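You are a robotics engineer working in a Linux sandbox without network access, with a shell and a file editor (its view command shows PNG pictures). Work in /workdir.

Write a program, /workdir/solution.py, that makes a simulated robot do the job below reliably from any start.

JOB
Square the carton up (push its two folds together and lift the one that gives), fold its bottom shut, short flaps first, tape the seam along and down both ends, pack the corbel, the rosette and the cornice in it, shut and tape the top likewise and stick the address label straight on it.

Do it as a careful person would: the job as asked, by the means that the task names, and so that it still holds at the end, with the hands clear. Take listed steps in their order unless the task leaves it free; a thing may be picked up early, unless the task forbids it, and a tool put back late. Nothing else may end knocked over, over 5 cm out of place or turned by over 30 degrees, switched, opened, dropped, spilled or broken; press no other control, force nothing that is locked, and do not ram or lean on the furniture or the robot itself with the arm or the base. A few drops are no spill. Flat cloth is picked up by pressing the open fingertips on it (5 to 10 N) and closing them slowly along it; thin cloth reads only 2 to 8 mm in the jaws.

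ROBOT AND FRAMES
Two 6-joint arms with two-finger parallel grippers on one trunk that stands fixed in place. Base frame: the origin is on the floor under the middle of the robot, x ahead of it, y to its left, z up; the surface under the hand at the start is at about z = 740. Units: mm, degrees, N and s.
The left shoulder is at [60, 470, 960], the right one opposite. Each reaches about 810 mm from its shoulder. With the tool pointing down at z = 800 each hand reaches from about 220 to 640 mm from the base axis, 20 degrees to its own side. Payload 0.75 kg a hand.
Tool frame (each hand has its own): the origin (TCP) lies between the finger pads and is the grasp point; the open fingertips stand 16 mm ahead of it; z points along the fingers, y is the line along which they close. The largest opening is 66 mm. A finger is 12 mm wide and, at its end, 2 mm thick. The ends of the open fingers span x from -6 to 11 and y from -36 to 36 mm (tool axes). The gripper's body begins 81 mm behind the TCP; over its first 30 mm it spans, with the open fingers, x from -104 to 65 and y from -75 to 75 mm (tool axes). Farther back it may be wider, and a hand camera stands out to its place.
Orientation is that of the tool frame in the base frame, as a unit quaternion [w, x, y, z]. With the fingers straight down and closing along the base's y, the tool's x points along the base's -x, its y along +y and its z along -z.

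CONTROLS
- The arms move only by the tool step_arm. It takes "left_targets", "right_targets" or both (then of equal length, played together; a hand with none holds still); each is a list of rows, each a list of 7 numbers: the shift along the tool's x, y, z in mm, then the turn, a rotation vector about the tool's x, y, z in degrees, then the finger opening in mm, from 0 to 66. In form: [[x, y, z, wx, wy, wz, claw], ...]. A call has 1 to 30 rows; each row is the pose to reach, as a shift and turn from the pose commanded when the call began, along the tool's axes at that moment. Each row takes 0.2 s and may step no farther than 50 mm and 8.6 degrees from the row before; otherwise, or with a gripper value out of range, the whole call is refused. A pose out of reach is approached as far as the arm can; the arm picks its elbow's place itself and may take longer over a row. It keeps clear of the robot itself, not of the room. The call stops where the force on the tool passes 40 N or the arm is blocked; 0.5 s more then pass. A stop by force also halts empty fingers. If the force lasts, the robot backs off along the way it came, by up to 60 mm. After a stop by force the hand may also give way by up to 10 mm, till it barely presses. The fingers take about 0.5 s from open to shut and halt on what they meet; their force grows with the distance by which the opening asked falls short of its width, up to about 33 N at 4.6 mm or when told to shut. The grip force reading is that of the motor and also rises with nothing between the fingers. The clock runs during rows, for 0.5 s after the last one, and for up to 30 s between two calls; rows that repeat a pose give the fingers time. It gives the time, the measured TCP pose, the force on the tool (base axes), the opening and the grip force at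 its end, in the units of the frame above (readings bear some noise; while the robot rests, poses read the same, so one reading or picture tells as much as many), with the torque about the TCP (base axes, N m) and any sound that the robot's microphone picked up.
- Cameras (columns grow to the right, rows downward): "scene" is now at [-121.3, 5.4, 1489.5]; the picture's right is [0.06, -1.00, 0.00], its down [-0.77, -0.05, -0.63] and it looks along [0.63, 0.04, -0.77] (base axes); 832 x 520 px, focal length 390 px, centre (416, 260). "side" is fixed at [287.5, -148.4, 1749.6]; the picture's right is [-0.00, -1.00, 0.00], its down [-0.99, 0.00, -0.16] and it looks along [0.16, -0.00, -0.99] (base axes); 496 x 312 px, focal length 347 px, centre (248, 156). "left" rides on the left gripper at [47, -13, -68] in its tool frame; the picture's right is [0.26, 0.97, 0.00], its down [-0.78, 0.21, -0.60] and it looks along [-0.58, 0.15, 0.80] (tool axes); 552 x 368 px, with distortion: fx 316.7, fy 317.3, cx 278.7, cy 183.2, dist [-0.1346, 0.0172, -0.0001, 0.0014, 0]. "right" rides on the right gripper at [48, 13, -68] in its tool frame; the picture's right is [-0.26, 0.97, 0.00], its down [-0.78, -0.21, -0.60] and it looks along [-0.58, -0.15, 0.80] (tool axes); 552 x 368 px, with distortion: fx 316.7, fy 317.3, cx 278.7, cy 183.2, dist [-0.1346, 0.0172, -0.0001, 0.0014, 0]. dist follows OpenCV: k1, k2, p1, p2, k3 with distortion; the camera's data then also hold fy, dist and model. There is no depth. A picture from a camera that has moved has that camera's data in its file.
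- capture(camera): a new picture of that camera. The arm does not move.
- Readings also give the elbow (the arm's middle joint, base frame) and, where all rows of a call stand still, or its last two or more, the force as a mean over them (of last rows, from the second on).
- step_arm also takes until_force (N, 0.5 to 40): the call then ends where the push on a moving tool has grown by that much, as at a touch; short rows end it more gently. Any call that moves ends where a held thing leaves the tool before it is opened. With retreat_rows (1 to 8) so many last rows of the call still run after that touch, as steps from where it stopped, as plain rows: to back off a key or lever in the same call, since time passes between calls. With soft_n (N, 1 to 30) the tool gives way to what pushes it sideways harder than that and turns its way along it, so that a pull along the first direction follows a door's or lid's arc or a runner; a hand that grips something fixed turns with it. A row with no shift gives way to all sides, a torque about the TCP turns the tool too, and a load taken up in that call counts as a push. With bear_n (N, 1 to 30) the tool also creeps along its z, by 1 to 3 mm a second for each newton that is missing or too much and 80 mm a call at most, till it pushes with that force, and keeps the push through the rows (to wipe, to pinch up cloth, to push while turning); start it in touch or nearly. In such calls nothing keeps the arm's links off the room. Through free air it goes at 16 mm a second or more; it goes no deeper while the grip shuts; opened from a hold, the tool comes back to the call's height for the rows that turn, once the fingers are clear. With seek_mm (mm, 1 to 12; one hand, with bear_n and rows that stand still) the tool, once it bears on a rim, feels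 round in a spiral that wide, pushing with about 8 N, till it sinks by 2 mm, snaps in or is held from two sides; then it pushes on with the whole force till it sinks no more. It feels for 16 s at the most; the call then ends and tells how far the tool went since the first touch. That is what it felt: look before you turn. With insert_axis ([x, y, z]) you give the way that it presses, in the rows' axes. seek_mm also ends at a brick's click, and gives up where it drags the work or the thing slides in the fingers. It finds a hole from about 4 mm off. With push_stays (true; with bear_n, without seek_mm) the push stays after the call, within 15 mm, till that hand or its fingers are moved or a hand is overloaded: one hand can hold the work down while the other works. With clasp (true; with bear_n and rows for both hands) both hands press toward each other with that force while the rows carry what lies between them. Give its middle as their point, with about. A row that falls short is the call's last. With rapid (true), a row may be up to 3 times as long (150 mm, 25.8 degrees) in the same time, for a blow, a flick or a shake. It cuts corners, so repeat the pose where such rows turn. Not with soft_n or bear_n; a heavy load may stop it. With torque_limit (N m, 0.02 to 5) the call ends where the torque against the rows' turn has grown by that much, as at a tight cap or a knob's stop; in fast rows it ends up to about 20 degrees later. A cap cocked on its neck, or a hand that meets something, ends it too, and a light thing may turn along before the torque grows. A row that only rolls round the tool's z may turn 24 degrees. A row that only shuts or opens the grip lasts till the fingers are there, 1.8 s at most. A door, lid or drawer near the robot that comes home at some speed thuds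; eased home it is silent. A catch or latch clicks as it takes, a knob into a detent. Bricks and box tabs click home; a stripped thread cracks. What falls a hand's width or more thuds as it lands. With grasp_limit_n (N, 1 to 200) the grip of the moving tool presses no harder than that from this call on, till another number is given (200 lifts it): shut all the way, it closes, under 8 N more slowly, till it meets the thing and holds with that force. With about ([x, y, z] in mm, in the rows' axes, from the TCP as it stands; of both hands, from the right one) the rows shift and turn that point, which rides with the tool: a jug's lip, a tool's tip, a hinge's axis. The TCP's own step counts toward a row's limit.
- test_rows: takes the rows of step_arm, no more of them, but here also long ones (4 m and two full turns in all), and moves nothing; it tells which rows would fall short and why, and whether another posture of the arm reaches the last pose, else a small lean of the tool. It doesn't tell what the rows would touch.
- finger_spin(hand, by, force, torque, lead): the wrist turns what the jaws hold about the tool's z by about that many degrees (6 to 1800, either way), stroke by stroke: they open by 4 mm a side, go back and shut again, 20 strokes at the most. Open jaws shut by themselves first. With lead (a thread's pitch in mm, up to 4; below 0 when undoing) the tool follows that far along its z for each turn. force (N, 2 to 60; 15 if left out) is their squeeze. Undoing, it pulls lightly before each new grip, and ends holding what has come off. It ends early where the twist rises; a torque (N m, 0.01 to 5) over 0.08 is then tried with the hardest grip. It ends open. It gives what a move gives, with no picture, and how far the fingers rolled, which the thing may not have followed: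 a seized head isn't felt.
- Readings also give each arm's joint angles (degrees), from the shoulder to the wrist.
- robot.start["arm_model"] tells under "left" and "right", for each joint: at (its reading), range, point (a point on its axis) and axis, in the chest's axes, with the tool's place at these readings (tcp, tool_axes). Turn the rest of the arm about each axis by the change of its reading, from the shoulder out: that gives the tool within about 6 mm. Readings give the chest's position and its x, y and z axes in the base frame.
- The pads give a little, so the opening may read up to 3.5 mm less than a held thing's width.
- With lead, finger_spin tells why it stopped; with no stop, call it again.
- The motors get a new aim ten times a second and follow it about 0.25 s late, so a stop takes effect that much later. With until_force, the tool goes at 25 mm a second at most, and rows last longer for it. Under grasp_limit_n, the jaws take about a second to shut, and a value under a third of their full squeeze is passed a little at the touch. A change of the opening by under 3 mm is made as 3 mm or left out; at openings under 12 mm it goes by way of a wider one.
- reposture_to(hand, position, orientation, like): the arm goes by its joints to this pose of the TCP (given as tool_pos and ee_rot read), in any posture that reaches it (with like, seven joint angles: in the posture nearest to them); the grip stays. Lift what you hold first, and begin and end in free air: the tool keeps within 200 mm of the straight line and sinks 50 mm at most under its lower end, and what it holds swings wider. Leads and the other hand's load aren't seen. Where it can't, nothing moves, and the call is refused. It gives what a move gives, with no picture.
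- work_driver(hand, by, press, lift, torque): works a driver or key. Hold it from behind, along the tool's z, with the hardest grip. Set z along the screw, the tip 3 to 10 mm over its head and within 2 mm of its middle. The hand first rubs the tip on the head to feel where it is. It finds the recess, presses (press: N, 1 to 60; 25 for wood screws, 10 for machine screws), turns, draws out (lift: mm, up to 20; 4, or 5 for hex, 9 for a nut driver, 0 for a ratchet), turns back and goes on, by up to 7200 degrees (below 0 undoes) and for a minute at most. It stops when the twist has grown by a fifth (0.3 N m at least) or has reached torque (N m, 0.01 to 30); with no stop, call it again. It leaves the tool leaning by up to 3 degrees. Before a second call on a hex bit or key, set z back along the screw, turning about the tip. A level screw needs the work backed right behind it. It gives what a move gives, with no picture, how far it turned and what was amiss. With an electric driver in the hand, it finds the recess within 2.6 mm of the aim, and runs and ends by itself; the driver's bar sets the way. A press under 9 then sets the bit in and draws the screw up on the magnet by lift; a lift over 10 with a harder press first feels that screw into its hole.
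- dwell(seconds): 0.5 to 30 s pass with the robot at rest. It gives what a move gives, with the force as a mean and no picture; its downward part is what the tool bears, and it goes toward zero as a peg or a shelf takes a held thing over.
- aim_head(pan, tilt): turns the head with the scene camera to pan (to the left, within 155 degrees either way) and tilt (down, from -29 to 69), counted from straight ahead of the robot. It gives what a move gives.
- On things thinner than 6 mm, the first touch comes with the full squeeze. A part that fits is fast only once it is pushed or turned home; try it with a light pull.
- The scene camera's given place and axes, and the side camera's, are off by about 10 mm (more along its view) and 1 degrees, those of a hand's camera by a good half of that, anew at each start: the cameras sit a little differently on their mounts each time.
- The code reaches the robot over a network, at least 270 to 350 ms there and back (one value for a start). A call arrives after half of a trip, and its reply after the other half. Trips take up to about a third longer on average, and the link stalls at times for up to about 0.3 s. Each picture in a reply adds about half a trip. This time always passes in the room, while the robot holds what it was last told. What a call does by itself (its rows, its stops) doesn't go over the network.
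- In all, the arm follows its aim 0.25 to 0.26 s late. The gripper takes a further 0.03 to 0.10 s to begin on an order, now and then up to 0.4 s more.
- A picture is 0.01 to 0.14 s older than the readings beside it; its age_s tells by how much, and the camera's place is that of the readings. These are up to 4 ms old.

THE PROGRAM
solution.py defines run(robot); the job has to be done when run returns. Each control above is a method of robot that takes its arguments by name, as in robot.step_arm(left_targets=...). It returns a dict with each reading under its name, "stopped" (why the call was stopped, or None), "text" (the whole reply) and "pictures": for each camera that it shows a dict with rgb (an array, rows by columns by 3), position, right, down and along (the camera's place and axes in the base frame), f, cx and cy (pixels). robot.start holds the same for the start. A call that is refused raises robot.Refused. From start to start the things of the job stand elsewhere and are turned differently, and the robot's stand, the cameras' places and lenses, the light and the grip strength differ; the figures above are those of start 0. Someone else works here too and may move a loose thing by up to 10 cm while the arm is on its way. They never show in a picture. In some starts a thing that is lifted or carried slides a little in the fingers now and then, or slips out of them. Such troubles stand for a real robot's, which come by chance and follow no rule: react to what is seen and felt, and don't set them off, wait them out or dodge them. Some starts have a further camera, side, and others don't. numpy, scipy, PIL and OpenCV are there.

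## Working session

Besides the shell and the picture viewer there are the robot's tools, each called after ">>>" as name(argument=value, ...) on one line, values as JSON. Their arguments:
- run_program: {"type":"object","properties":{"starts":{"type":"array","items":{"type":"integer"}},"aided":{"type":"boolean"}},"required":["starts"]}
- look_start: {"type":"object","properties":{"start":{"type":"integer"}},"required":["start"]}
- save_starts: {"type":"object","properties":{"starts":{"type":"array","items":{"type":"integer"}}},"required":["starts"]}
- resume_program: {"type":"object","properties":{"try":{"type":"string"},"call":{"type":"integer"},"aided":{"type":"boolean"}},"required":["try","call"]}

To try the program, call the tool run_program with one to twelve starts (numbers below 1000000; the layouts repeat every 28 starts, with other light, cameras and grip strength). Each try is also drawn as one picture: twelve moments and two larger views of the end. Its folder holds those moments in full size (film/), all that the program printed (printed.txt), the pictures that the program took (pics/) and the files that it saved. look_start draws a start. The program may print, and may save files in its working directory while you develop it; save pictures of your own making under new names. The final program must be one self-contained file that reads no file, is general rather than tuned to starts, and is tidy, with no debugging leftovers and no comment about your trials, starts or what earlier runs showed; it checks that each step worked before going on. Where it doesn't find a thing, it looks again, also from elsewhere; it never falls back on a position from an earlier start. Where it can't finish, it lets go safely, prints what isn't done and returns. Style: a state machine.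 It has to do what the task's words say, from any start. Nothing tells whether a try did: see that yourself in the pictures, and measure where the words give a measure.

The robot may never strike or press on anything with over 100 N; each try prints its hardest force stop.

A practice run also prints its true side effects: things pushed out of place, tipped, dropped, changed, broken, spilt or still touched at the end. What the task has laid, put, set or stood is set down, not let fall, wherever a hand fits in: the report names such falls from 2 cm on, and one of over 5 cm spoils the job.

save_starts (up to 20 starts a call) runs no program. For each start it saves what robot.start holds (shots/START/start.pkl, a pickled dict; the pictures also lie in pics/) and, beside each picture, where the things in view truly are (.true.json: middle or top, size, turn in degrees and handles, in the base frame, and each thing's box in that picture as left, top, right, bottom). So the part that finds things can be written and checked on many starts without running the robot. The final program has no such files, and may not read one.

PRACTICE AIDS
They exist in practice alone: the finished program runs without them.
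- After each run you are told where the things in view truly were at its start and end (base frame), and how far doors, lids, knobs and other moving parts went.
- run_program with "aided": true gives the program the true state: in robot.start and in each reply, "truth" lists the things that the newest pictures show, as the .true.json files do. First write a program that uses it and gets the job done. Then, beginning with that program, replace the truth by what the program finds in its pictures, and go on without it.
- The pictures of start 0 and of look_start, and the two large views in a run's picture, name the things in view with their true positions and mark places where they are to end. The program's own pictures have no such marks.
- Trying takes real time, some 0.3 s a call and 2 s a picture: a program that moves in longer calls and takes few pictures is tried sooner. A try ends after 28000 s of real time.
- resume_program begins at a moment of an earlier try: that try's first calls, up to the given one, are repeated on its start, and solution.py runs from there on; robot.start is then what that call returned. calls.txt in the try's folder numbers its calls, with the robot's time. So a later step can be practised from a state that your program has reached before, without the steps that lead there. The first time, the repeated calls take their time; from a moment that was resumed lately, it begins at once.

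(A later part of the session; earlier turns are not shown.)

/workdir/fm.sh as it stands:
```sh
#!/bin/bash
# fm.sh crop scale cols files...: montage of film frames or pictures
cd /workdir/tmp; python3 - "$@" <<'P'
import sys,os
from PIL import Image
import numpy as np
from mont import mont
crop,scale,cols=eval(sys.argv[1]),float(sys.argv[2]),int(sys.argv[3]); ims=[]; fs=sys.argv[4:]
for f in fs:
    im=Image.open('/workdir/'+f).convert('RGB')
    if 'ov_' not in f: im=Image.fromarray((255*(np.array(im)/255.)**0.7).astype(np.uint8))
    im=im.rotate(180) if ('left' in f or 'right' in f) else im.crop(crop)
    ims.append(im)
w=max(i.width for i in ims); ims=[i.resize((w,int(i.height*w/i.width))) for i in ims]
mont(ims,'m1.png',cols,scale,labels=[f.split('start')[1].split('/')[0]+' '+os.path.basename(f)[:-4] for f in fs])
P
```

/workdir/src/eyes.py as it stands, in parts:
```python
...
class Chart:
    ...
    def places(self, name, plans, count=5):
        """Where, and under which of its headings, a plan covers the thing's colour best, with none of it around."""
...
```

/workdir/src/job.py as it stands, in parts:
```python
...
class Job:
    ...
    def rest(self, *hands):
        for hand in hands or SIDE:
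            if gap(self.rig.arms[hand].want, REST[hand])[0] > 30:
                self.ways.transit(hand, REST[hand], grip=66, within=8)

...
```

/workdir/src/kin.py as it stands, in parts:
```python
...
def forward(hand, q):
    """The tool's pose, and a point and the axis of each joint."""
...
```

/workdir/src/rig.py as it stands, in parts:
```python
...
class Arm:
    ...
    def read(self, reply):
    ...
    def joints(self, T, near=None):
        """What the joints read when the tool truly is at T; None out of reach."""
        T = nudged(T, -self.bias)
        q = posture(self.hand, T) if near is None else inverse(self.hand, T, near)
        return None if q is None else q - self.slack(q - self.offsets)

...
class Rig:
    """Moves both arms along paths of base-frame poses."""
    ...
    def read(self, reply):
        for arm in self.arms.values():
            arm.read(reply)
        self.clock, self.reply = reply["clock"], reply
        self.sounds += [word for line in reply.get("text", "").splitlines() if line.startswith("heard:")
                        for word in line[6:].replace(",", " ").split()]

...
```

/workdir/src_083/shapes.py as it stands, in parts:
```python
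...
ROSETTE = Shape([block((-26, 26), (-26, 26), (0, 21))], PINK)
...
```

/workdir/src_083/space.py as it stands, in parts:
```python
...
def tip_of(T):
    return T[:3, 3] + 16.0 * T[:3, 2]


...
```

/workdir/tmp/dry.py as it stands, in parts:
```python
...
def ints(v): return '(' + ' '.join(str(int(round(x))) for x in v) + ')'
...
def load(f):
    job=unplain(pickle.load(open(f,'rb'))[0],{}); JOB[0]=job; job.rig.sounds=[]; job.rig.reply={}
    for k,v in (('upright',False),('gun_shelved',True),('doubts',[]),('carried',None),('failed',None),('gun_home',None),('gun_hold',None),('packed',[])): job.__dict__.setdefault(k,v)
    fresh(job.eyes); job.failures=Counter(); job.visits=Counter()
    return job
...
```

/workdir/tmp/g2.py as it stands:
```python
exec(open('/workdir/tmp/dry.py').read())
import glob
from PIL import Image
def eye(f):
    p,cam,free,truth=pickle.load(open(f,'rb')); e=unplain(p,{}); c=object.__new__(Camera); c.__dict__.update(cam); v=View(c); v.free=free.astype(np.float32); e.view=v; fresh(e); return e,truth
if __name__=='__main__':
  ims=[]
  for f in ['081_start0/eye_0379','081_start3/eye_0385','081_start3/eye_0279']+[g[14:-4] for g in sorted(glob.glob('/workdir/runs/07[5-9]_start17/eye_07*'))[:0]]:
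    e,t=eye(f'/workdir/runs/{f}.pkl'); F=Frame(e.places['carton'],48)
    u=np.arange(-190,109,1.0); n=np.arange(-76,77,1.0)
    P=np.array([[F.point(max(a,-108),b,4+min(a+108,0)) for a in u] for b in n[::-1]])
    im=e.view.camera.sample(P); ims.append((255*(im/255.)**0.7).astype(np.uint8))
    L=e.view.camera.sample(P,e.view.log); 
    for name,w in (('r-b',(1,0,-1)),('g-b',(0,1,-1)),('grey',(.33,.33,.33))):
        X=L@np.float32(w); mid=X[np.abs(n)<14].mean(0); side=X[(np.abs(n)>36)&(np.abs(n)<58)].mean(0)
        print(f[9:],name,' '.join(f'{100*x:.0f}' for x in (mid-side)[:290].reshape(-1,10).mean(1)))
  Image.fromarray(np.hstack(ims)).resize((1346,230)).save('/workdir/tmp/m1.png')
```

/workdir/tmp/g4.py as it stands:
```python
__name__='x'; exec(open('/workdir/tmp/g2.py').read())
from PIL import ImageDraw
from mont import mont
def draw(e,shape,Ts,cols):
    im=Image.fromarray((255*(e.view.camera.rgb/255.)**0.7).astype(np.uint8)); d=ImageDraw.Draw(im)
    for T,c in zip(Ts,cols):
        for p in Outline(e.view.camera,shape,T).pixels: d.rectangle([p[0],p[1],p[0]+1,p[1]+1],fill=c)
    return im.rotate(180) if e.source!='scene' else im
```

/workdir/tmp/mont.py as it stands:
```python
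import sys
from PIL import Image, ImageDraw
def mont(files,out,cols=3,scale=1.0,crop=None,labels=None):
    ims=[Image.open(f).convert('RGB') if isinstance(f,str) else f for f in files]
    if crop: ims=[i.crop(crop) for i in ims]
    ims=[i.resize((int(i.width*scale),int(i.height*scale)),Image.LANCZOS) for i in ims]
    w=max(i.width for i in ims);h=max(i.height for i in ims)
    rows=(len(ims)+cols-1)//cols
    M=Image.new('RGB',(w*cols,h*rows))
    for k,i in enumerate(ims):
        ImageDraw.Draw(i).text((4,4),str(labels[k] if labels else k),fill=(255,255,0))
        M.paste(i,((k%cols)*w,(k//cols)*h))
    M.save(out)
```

View /workdir/tmp/m1.png

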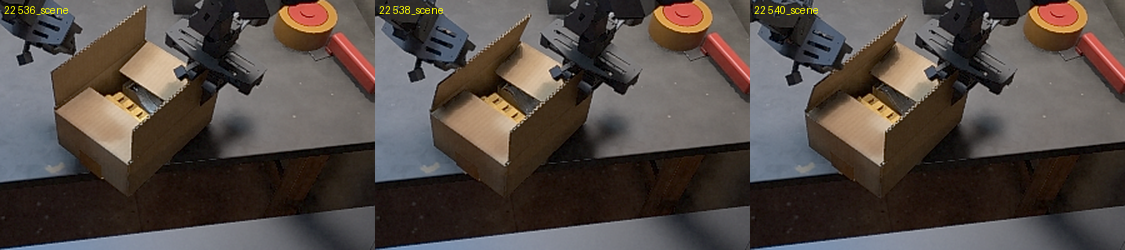

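```bash
cd /workdir; awk '/^== .* to_bench/{p=1} p' runs/083_start6/log.txt | head -42 | sed -E 's/b\[[^]]*\]//' | cut -c1-150; grep -E " pack:" runs/083_start6/trace.txt | grep -v -E "take:|sight" | cut -c1-120 | head -40
```

```text
== 346 t714 to_bench
  353 r carton ok q0.67 n67 at(386 -122 791) h-101 tw(-6 -4 -2 0 1 -1) err(-3 -5 1) 1 c(313 -103 790) y78.0 t90 L=87  t[0 -0 1 1] 
  touch 364 right True at-T (1 -2 -5) tip (333 -188 826) bias (2 -2 -1 -2 -2 1) F (-1 0 10)
  365 s carton ok q0.74 n94 at(373 -122 791) h-40 tw(-6 4 0 0 0 1) err(-24 34 1) 0? c(329 -181 790) y140.0 t90 L=87  t[0 -0 1 1] 
  368 s carton ok q0.78 n117 at(372 -121 791) h-40 tw(-1 0 0 0 0 0) err(-4 -1 1) 0 c(329 -181 790) y140.0 t90 L=87  t[0 -0 0 1] 
== 369 t767 pack
  take corbel right end 180 shift 24 askew 0 lean 14 tilt 0
  372 r corbel ok q0.77 n102 at(0 -130 832) h-89 tw(-7 -3 -7 -1 1 -2) err(1 -5 -1) -0
  375 r corbel ok q0.63 n95 at(0 -130 832) h-90 tw(-1 0 -3 -1 1 -1) err(1 -5 -1) -1
  opening 39.2
  387 s carton ok q0.79 n130 at(372 -121 791) h-40 tw(0 0 0 0 0 0) err(-4 -1 1) 0 c(329 -181 790) y140.0 t90 L=87  t[0 -0 0 1] 
  touch 397 right True at-T (-2 4 -6) tip (436 -113 777) bias (0 -3 -1 -2 -1 1) F (-1 0 7)
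== 400 t818 pack
  take rosette right end 90 shift 21 askew 0 lean 12 tilt 0
  402 r rosette ok q0.85 n84 at(57 -7 833) h-89 tw(-4 -10 -2 -1 1 1) err(3 -8 0) 0
  405 r rosette ok q0.84 n100 at(57 -7 833) h-89 tw(-2 -3 -2 -1 1 0) err(3 -8 0) 0
  opening 51.2
  415 s carton ok q0.78 n123 at(372 -121 791) h-40 tw(0 0 0 0 0 0) err(-4 -1 1) 0 c(329 -181 790) y140.0 t90 L=87  t[0 -0 0 0] 
  touch 425 right True at-T (-3 3 0) tip (397 -81 773) bias (0 -2 0 -2 -2 1) F (-2 -3 14)
== 428 t864 pack
  take cornice right end 180 shift 37 askew 0 lean 26 tilt 0
  431 r cornice ok q0.63 n171 at(5 115 834) h-66 tw(5 11 1 0 0 3) err(-1 -9 1) -1
  434 r cornice ok q0.60 n70 at(5 118 834) h-66 tw(2 8 2 0 0 1) err(-1 -6 1) -1
  opening 43.6
  446 s carton ok q0.68 n102 at(379 -130 791) h-48 tw(8 -12 3 0 0 -9) err(-8 2 1) 2 c(330 -184 790) y130.0 t90 L=88  t[-0 -6 0 0] 
  touch 454 right True at-T (-6 9 14) tip (405 -88 795) bias (0 -4 -1 -2 -2 1) F (-1 2 7)
== 457 t911 pack
== 458 t912 fold_top
  460 r carton ok q0.54 n55 at(379 -131 791) h-49 tw(3 -7 0 -1 0 -1) err(-8 1 1) 1 c(331 -184 790) y130.0 t90 L=88  t[-0 -6 0 0] 
  481 s carton ok q0.71 n70 at(380 -136 791) h-49 tw(1 -6 0 0 0 0) err(-2 -2 1) 1 c(326 -186 790) y130.0 t90 L=87  t[102 68 0 0] 
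  485 l carton NO q0.48 n29 at(380 -136 791) h-49 tw(0 3 -4 0 0 0) err(-2 -2 1) 1 c(326 -186 790) y130.0 t90 L=87  t[102 68 0 0] 
   STOP 499 ['stopped in row 4 (right hand): the force on the tool passed its limit at 40 N (the readings are'] fold_top:2058 fold_long_flaps:1737 fol
  end 502 c(356 -208 790) y151.0 t90 L=91  t[78 68 4 6] 
TROUBLE 502 fold_top Trouble('a move was stopped (stopped in row 4 (right hand): the force on the tool passed its limit at 40 N (the readings are from
== 503 t999 recover
  end 514 c(361 -213 790) y156.0 t90 L=91?  t[60? 67? 2 1?] 
TROUBLE 514 recover TypeError("placed() missing 1 required positional argument: 'heading'") recover:2211 size_up:2186
== 515 t1021 recover
  end 521 c(361 -213 790) y156.0 t90 L=91?  t[60? 67? 2 1?] 
TROUBLE 521 recover TypeError("placed() missing 1 required positional argument: 'heading'") recover:2211 size_up:2186
== 522 t1027 recover
  end 528 c(361 -213 790) y156.0 t90 L=91?  t[60? 67? 2 1?] 
384 pack:2022  r w(38 46 130) e(5 -1 4) P(0 0 0) F(1 -8 -2) o39  
386 pack:2022 settled r w(38 46 130) e(2 0 0) P(0 0 0) F(-1 -6 -3) o39  
388 pack:2024  r w(38 46 50) e(2 4 4) P(0 0 0) F(0 1 2) o39  
390 pack:2024 settled r w(38 46 50) e(-1 0 -2) P(0 0 0) F(1 6 -6) o39  
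391 pack:2025  r w(38 46 -46) e(-4 -1 0) P(0 0 0) F(-1 0 2) o39  
392 pack:2028  r w(48 46 -50) e(-3 -1 -2) P(0 0 0) F(0 -4 1) o39  
393 pack:2029  r w(48 46 -56) e(-3 -2 -5) P(0 0 -2) F(0 1 1) o39  
394 pack:2029  r w(48 46 -59) e(-3 -1 -2) P(0 0 -2) F(-2 1 5) o39  
395 pack:2029  r w(48 46 -62) e(-4 0 0) P(0 0 -2) F(-1 -2 7) o39  
396 pack:2029  r w(48 46 -65) e(-4 2 3) P(0 0 -2) F(-1 -3 10) o39  
397 pack:2029  r w(48 46 -62) e(-4 2 0) P(0 0 -2) F(-1 -1 7) o39  
398 pack:2032 let_go:1674 op53.6 r w(48 46 -62) e(-5 2 0) P(0 0 0) F(1 0 1) o54  
399 pack:2032 let_go:1675  r w(38 46 120) e(1 0 1) P(0 0 0) F(-2 2 -4) o54  
414 pack:2022  r w(-13 46 120) e(2 -1 0) P(0 0 0) F(0 11 -1) o51  
416 pack:2024  r w(-13 46 40) e(1 4 4) P(0 0 0) F(-1 1 3) o51  
417 pack:2024 settled r w(-13 46 40) e(0 0 0) P(0 0 0) F(0 -1 2) o51  
418 pack:2025  r w(-13 46 -56) e(0 7 17) P(0 0 0) F(-1 -7 19) o51  
421 pack:2025 settled r w(-13 46 -56) e(-13 7 11) P(0 0 0) F(-8 -7 36) o51  
422 pack:2028  r w(-3 46 -60) e(-2 1 0) P(0 0 0) F(-1 1 8) o51  
423 pack:2029  r w(-3 46 -66) e(-5 0 1) P(0 0 -2) F(-2 -4 14) o51  
424 pack:2029  r w(-3 46 -69) e(-4 0 3) P(0 0 -2) F(0 -5 16) o51  
425 pack:2029  r w(-3 46 -66) e(-4 0 0) P(0 0 -2) F(0 -4 14) o51  
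426 pack:2032 let_go:1674 op61.2 r w(-3 46 -66) e(-6 1 1) P(0 0 0) F(-1 -4 2) o61  
427 pack:2032 let_go:1675  r w(-13 46 110) e(2 0 -5) P(0 0 0) F(1 2 -5) o63  
445 pack:2022  r w(-13 46 127) e(1 -1 1) P(0 0 0) F(0 13 -1) o44  
447 pack:2024  r w(-13 46 47) e(-2 -1 0) P(0 0 0) F(-1 1 2) o44  
448 pack:2025  r w(-13 46 -49) e(-2 3 8) P(0 0 0) F(0 -2 10) o44  
451 pack:2025 settled r w(-13 46 -49) e(-3 2 5) P(0 0 0) F(-1 -7 23) o43  
452 pack:2028  r w(-3 46 -53) e(-12 3 9) P(0 0 0) F(-4 -3 20) o44  
453 pack:2029  r w(-3 46 -59) e(-12 5 14) P(0 0 -2) F(-2 -8 26) o44  
454 pack:2029  r w(-3 46 -45) e(-11 2 0) P(0 0 -2) F(-2 1 7) o44  
455 pack:2032 let_go:1674 op54.4 r w(-3 46 -45) e(-9 0 -2) P(0 0 0) F(-2 5 6) o54  
456 pack:2032 let_go:1675  r w(-13 46 117) e(1 -2 -2) P(0 0 0) F(0 2 -5) o54  
```

```bash
cd /workdir/tmp; cat > t2.py <<'E'
import pickle,glob,sys,numpy as np,math
for d in sys.argv[1:]:
    last=None
    for f in sorted(glob.glob(f'/workdir/runs/{d}/eye_*.pkl')):
        t=pickle.load(open(f,'rb'))[3]; n=int(f[-8:-4])
        if 'carton back wall' not in t or t['carton'].get('tilt')!=90 or abs(t['carton']['centre'][2]-790)>8: continue
        a,b=np.array(t['carton']['centre']),np.array(t['carton back wall']['centre']); m=(a+b)/2; h=(t['carton']['yaw']+90)%180-90; h=h-180 if h>30 else h
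        c,s=math.cos(math.radians(h)),math.sin(math.radians(h)); out=[]
        for k in('corbel','rosette','cornice'):
            p=np.array(t[k]['centre'])-m
            if np.hypot(*p[:2])<130: out.append(f"{k[:5]} s{p[0]*c+p[1]*s:.0f} n{-p[0]*s+p[1]*c:.0f} z{t[k]['foot_top_z']} y{(t[k]['yaw']-h)%180:.0f} t{t[k]['tilt']}{'' if t[k]['n']==n else '?'}")
        o=' | '.join(out)
        if out and o.replace('?','')!=last: print(d[4:],n,f'h{h:.0f}',o)
        last=o.replace('?','')
E
python3 t2.py 083_start6 083_start22 083_start1 | awk '{c[$1]++; if(c[$1]<8) print}'; cd ..; ./fm.sh "(330,150,630,350)" 1.2 3 runs/083_start6/pics/{460,492,528}_scene.png
```

```text
start6 387 h-40 corbe s28 n20 z[947.0, 1022.0] y91 t17
start6 402 h-40 corbe s26 n24 z[743.0, 800.0] y93 t9
start6 415 h-40 corbe s26 n24 z[743.0, 800.0] y93 t9 | roset s-20 n20 z[940.0, 975.0] y178 t14
start6 431 h-50 corbe s5 n22 z[743.0, 792.0] y97 t90 | roset s-43 n19 z[747.0, 769.0] y10 t0
start6 446 h-50 corbe s5 n22 z[743.0, 792.0] y97 t90 | roset s-43 n19 z[747.0, 769.0] y10 t0 | corni s-35 n-0 z[960.0, 997.0] y102 t2
start6 460 h-50 corbe s5 n24 z[743.0, 792.0] y95 t90 | roset s-44 n19 z[747.0, 769.0] y10 t0 | corni s-35 n-19 z[747.0, 818.0] y103 t20
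start6 481 h-50 corbe s5 n24 z[743.0, 792.0] y96 t90 | roset s-45 n21 z[747.0, 769.0] y11 t0 | corni s-35 n-17 z[767.0, 804.0] y103 t2
start22 380 h-50 corbe s29 n14 z[933.0, 1012.0] y91 t19
start22 393 h-50 corbe s39 n16 z[747.0, 797.0] y89 t0
start22 406 h-50 corbe s39 n16 z[747.0, 797.0] y89 t0 | roset s-18 n21 z[938.0, 974.0] y90 t15
start22 417 h-50 corbe s42 n16 z[747.0, 797.0] y89 t0 | roset s-19 n21 z[744.0, 770.0] y92 t5
start22 432 h-50 corbe s42 n16 z[747.0, 797.0] y89 t0 | roset s-19 n21 z[744.0, 770.0] y92 t5 | corni s-20 n5 z[949.0, 986.0] y90 t1
start22 443 h-50 corbe s49 n16 z[747.0, 797.0] y89 t0 | roset s-20 n21 z[744.0, 770.0] y92 t5 | corni s-7 n4 z[765.0, 803.0] y89 t5
start22 466 h-52 corbe s48 n16 z[747.0, 797.0] y88 t0 | roset s-19 n21 z[743.0, 770.0] y92 t5 | corni s-5 n4 z[764.0, 803.0] y88 t5
start1 401 h-40 corbe s30 n15 z[941.0, 1017.0] y92 t18
start1 416 h-40 corbe s37 n18 z[747.0, 798.0] y89 t0
start1 430 h-40 corbe s37 n18 z[747.0, 798.0] y89 t0 | roset s-17 n21 z[941.0, 975.0] y89 t14
start1 444 h-40 corbe s41 n17 z[747.0, 798.0] y90 t0 | roset s-16 n27 z[743.0, 771.0] y91 t6
start1 485 h-40 corbe s41 n17 z[747.0, 798.0] y90 t0 | roset s-16 n27 z[743.0, 771.0] y91 t6 | corni s-15 n1 z[955.0, 990.0] y89 t1
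start1 498 h-40 corbe s41 n17 z[747.0, 797.0] y90 t0 | roset s-16 n28 z[743.0, 770.0] y91 t5 | corni s-12 n5 z[765.0, 804.0] y91 t5
start1 523 h-40 corbe s40 n14 z[747.0, 798.0] y90 t0 | roset s-15 n28 z[743.0, 771.0] y90 t5 | corni s-8 n-14 z[743.0, 816.0] y88 t20
```

View /workdir/tmp/m1.png

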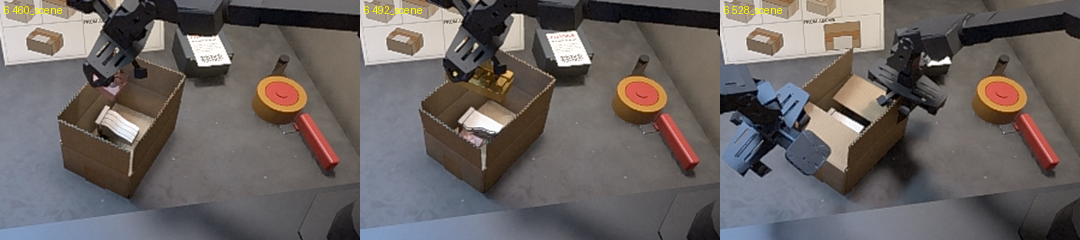

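```bash
cd /workdir; echo "# 8"; grep -B12 -m1 TROUBLE runs/083_start8/log.txt | cut -c1-150; echo "# 15"; grep -B5 -m1 TROUBLE runs/083_start15/log.txt | cut -c1-230;  b=$(grep -m1 TROUBLE runs/083_start15/log.txt | cut -d' ' -f2); awk -v b=$b '$1>b-14 && $1<=b' runs/083_start15/trace.txt | cut -c1-150 | tail -5; echo "# 12"; grep -E "STOP|^==" runs/083_start12/log.txt | sed -E "s/\['stopped in row//; s/the force on the tool passed its limit//; s/\(the readings[^]]*\]//" | cut -c1-130 | head -32
```

```text
# 8
  39 l cornice ok q0.64 n159 at(500 105 740) h-78 tw(-3 1 -1 0 1 0) err(6 -13 0) -0
  opening 43.3
  54 l cornice ok q0.71 n158 at(0 116 833) h-90 tw(0 1 2 0 0 0) err(-1 -15 0) -1
== 55 t111 clear_table
  take rosette right end 0 shift -14 askew 14 lean 50 tilt 0
  60 r rosette ok q0.68 n71 at(593 3 740) h8 tw(-7 24 6 2 -1 1) err(5 -10 0) -1
  63 r rosette ok q0.73 n97 at(592 4 740) h9 tw(-2 12 2 1 -1 1) err(4 -9 0) -0
  opening 54.8
  78 r rosette NO q0.45 n47 at(55 0 833) h124 tw(-2 -1 -1 0 0 0) err(-11 -10 0) 14
  92 r rosette NO q0.32 n24 at(316 -200 833) h9 tw(-1 1 0 0 0 0) err(250 -210 0) -11
  98 l rosette NO q0.49 n37 at(342 307 833) h-0 tw(-6 -1 7 0 -1 0) err(276 297 0) -20
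  end 102 c(446 -159 742) y-80.0 t0 L=2? b[0? -0? 0? 0] t[0? - 0? 0?] 
TROUBLE 102 clear_table Trouble('cannot find the rosette') clear_table:1464 fetch:1455 park:1402 find:1295
# 15
  96 r corbel ok q0.70 n64 at(2 -129 833) h-89 tw(4 1 -1 0 0 1) err(14 7 0) 0
== 97 t210 clear_table
== 98 t211 lay_out
   STOP 99 ['stopped in row 3 (right hand): the arm was blocked (upper arm on something outside); the comman'] lay_out:1476 rest:1266
  end 102 c(440 -140 742) y-90.0 t0? L=2? b[0? - 0? 0] t[0? - 0? 0?] 
TROUBLE 102 lay_out Trouble('a move was stopped (stopped in row 3 (right hand): the arm was blocked (upper arm on something outside))') lay_out:1476 rest:1266 transit:1189 go:783 move_logged:2392 move:733
89 park:1398 put:1371  r w(0 -156 858) e(6 -5 -2) P(0 0 0) F(1 -1 5) o40  
92 park:1398 put:1371 settled r w(0 -156 858) e(-1 2 3) P(0 0 0) F(-3 0 -6) o40  
93 park:1398 put:1372 STOP r w(2 -158 849) e(0 0 0) P(0 0 0) F(-2 2 6) o40  
94 park:1398 put:1374 op66.0 r w(2 -158 849) e(0 0 -1) P(0 0 0) F(-1 -2 -1) o66  
95 fetch:1455 park:1400  r w(0 -238 882) e(1 2 -3) P(0 0 0) F(-2 6 -1) o66  
# 12
== 12 t37 clear_table
== 32 t74 clear_table
== 54 t110 clear_table
== 78 t156 clear_table
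== 79 t158 lay_out
   STOP 92  4 (right hand):  at 47 N  lay_out:1491
   STOP 96  5 (right hand):  at 40 N  lay_out:1491
== 98 t199 lay_out
   STOP 113  4 (right hand):  at 48 N  lay_out:1491
   STOP 116  3 (right hand):  at 43 N  lay_out:1491
== 118 t242 lay_out
   STOP 131  4 (right hand):  at 53 N  lay_out:1491
   STOP 133  6 (right hand):  at 42 N  lay_out:1491
== 135 t281 lay_out
   STOP 150  4 (right hand):  at 48 N  lay_out:1491
   STOP 152  6 (right hand):  at 40 N  lay_out:1491
== 154 t322 lay_out
   STOP 168  4 (right hand):  at 47 N  lay_out:1491
   STOP 170  6 (right hand):  at 40 N  lay_out:1491
== 172 t362 lay_out
   STOP 186  4 (right hand):  at 47 N  lay_out:1491
   STOP 188  6 (right hand):  at 41 N  lay_out:1491
== 190 t403 lay_out
   STOP 203  4 (right hand):  at 40 N  lay_out:1491
== 208 t443 lay_out
== 212 t455 square_up
== 242 t510 wedge
== 254 t540 stand_up
== 268 t569 crease_first
   STOP 278  2 (left hand): the held thing left the tool; the commanded pose is now the measu'] crease_first:1679 crease:1669
== 287 t614 crease_second
== 308 t646 fold_long
```

```bash
cd /workdir; awk '/^== 79 /{p=1} /^== 135/{p=0} p' runs/083_start12/log.txt | grep -v STOP | cut -c1-150; awk '$1>=84 && $1<=97' runs/083_start12/trace.txt | cut -c1-190; grep -E "STOP" runs/083_start15/log.txt | cut -c1-250; cd tmp; cat > t3.py <<'E'
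exec(open('/workdir/tmp/g4.py').read())
job=load('/workdir/runs/083_start15/mark_0098.pkl'); a=job.right
print(a.q, tip_of(a.at), job.ways.edge); print(forward('right',a.q)[1])
VERB[0]=2
_s=Rig.send
def s2(self,rows,o):
    for h,r in rows.items():
        q=self.arms[h].q_want
        for T in r[:6]:
            q=self.arms[h].joints(T,q); print(h,ints(q),ints(tip_of(T)),[ints(p) for p in forward(h,q)[1][1:4]])
    _s(self,rows,o)
Rig.send=s2; job.rest('right')
e,t=eye('/workdir/runs/083_start8/eye_0078.pkl'); im=draw(e,ROSETTE,[e.places['rosette']],[(0,255,0)])
e,t=eye('/workdir/runs/083_start15/eye_0007.pkl') if os.path.exists('/workdir/runs/083_start15/eye_0007.pkl') else (e,t)
mont([im,Image.open('/workdir/runs/083_start15/film.png').crop((0,600,1300,1000)).resize((1196,368)).crop((0,0,552,368))],'m1.png',2,1.0)
E
python3 t3.py
```

```text
== 79 t158 lay_out
  82 s carton ok q0.94 n95 at(337 -226 740) h5 tw(0 0 0 0 0 0) err(2 3 0) -0?
  82 s gun ok q0.77 n57 at(540 -563 769) h1 tw(0 0 0 0 0 0) err(0 3 0) -1
  82 s label ok q0.92 n42 at(582 -362 815) h-90 tw(0 0 0 0 0 0) err(-3 3 0) -0
  touch 90 left True at-T (3 0 0) tip (328 -87 750) bias (-2 4 4 -1 1 -1) F (-7 13 18)
  touch 92 right True at-T (-7 -3 5) tip (339 -339 756) bias (0 1 2 -1 -1 1) F (-3 -2 8)
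== 98 t199 lay_out
  101 s carton ok q0.92 n82 at(355 -143 740) h2 tw(-66 -19 0 0 0 6) err(19 85 0) -3?
  101 s gun ok q0.77 n57 at(541 -562 769) h1 tw(1 1 0 0 0 0) err(1 3 0) -1
  101 s label ok q0.92 n42 at(583 -361 815) h-91 tw(0 0 0 0 0 0) err(-2 4 0) -1
  touch 111 left True at-T (-2 -4 2) tip (347 -8 751) bias (-2 4 4 -1 1 -1) F (-4 10 20)
  touch 113 right True at-T (-6 -4 6) tip (351 -258 757) bias (1 1 2 -1 -1 1) F (-3 -2 5)
== 118 t242 lay_out
  121 s carton ok q0.90 n110 at(366 -144 740) h1 tw(-54 -19 0 0 0 6) err(30 85 0) -4?
  121 s gun ok q0.78 n57 at(541 -562 769) h1 tw(1 1 0 0 0 0) err(1 4 0) -1
  121 s label ok q0.93 n42 at(584 -361 815) h-91 tw(0 0 0 0 0 0) err(-1 4 0) -1
  touch 129 left True at-T (-1 -5 2) tip (361 -8 751) bias (-1 4 4 -1 1 -1) F (-6 12 21)
  touch 131 right True at-T (-7 -4 6) tip (361 -258 757) bias (1 1 2 -1 -1 1) F (-2 -2 5)
86 lay_out:1490 settled l w(324 -83 769) e(0 0 -1) P(0 0 0) F(11 -22 -4) o66  
87 lay_out:1490  r w(343 -337 770) e(0 1 0) P(0 0 0) F(2 2 4) o66  
88 lay_out:1491  l w(325 -87 750) e(2 1 0) P(0 0 -6) F(-8 18 19) o30  
89 lay_out:1491  l w(325 -87 747) e(3 0 3) P(0 0 -6) F(-6 14 20) o30  
90 lay_out:1491  l w(325 -87 750) e(3 0 0) P(0 0 -6) F(-7 13 18) o30  
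91 lay_out:1491  l w(325 -87 750) e(3 0 0) P(0 0 -8) F(-9 19 22) o30  
92 lay_out:1491 STOP r w(339 -339 756) e(0 0 0) P(0 0 -6) F(-3 -2 8) o30  
93 lay_out:1491  r w(339 -339 756) e(0 0 0) P(0 0 -8) F(-3 0 7) o30  
94 lay_out:1491  l w(336 -41 750) e(-5 -6 1) P(1 2 -8) F(5 -16 10) o30 r w(339 -291 756) e(2 -8 0) P(0 2 -8) F(-3 -12 28) o31  
95 lay_out:1491  l w(346 4 750) e(-6 -6 0) P(1 2 -8) F(4 -14 11) o30 r w(331 -246 756) e(5 -11 0) P(0 2 -8) F(-4 -13 28) o31  
96 lay_out:1491 STOP l w(344 7 751) e(0 0 0) P(2 1 -8) F(4 -6 4) o30 r w(338 -247 757) e(0 0 0) P(2 1 -8) F(2 2 5) o30  
97 lay_out:1492  l w(344 7 811) e(0 2 -2) P(0 0 0) F(0 0 -6) o30 r w(338 -247 817) e(-3 -1 0) P(0 0 0) F(1 -1 -6) o30  
   STOP 99 ['stopped in row 3 (right hand): the arm was blocked (upper arm on something outside); the comman'] lay_out:1476 rest:1266
   STOP 106 ['stopped in row 3 (right hand): the arm was blocked (upper arm on something outside); the comman'] recover:2205 back_off:2158 withdraw:2141
   STOP 107 ['stopped in row 3 (right hand): the force on the tool passed its limit at 40 N (the readings are'] recover:2205 back_off:2159 rest:1266
   STOP 114 ['stopped in row 3 (right hand): the arm was blocked (upper arm on something outside); the comman'] recover:2205 back_off:2158 withdraw:2141
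   STOP 115 ['stopped in row 3 (right hand): the arm was blocked; the commanded pose is now the measured one'] recover:2205 back_off:2159 rest:1266
   STOP 123 ['stopped in row 5 (right hand): the arm was blocked (upper arm on something outside); the comman'] recover:2205 back_off:2159 rest:1266
[129. -29. 168. -86.  27. 115.] [   0. -237.  879.] 260.0
[[  60. -470.  960.]
 [  60. -470.  960.]
 [ 121. -544. 1251.]
 [  -5. -391. 1025.]
 [  -5. -391. 1025.]
 [  -5. -391. 1025.]]
right (131 -38 165 -64 31 90) (-9 -237 904) ['(60 -470 960)', '(150 -574 1233)', '(-8 -392 1055)']
right (131 -43 161 -53 36 77) (-9 -237 929) ['(60 -470 960)', '(166 -593 1219)', '(-8 -392 1080)']
right (131 -47 157 -45 41 67) (-9 -237 954) ['(60 -470 960)', '(177 -605 1209)', '(-7 -392 1106)']
right (131 -49 153 -41 45 61) (-9 -237 979) ['(60 -470 960)', '(183 -613 1201)', '(-7 -392 1131)']
right (131 -51 148 -37 50 56) (-9 -237 1005) ['(60 -470 960)', '(187 -617 1196)', '(-7 -392 1156)']
right (131 -51 144 -35 54 52) (-9 -237 1030) ['(60 -470 960)', '(188 -619 1194)', '(-7 -392 1182)']
     r 20 tip (194 -253 1029) st296 q4 31 m13 other479 body86 rest:1288
right (59 -40 132 -6 59 13) (208 -261 1029) ['(60 -470 960)', '(-15 -597 1228)', '(138 -339 1219)']
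right (55 -39 131 -5 60 11) (221 -269 1029) ['(60 -470 960)', '(-21 -587 1231)', '(150 -341 1221)']
right (51 -38 130 -4 61 10) (233 -279 1029) ['(60 -470 960)', '(-27 -578 1233)', '(161 -345 1223)']
right (47 -37 129 -4 62 8) (245 -289 1029) ['(60 -470 960)', '(-31 -568 1235)', '(173 -348 1225)']
right (43 -36 128 -3 63 7) (256 -300 1029) ['(60 -470 960)', '(-35 -559 1237)', '(184 -354 1227)']
right (39 -35 127 -2 64 6) (267 -311 1029) ['(60 -470 960)', '(-37 -549 1239)', '(196 -359 1228)']
     r 19 tip (330 -490 1030) st366 q4 59 m46 other489 body208 rest:1288
```

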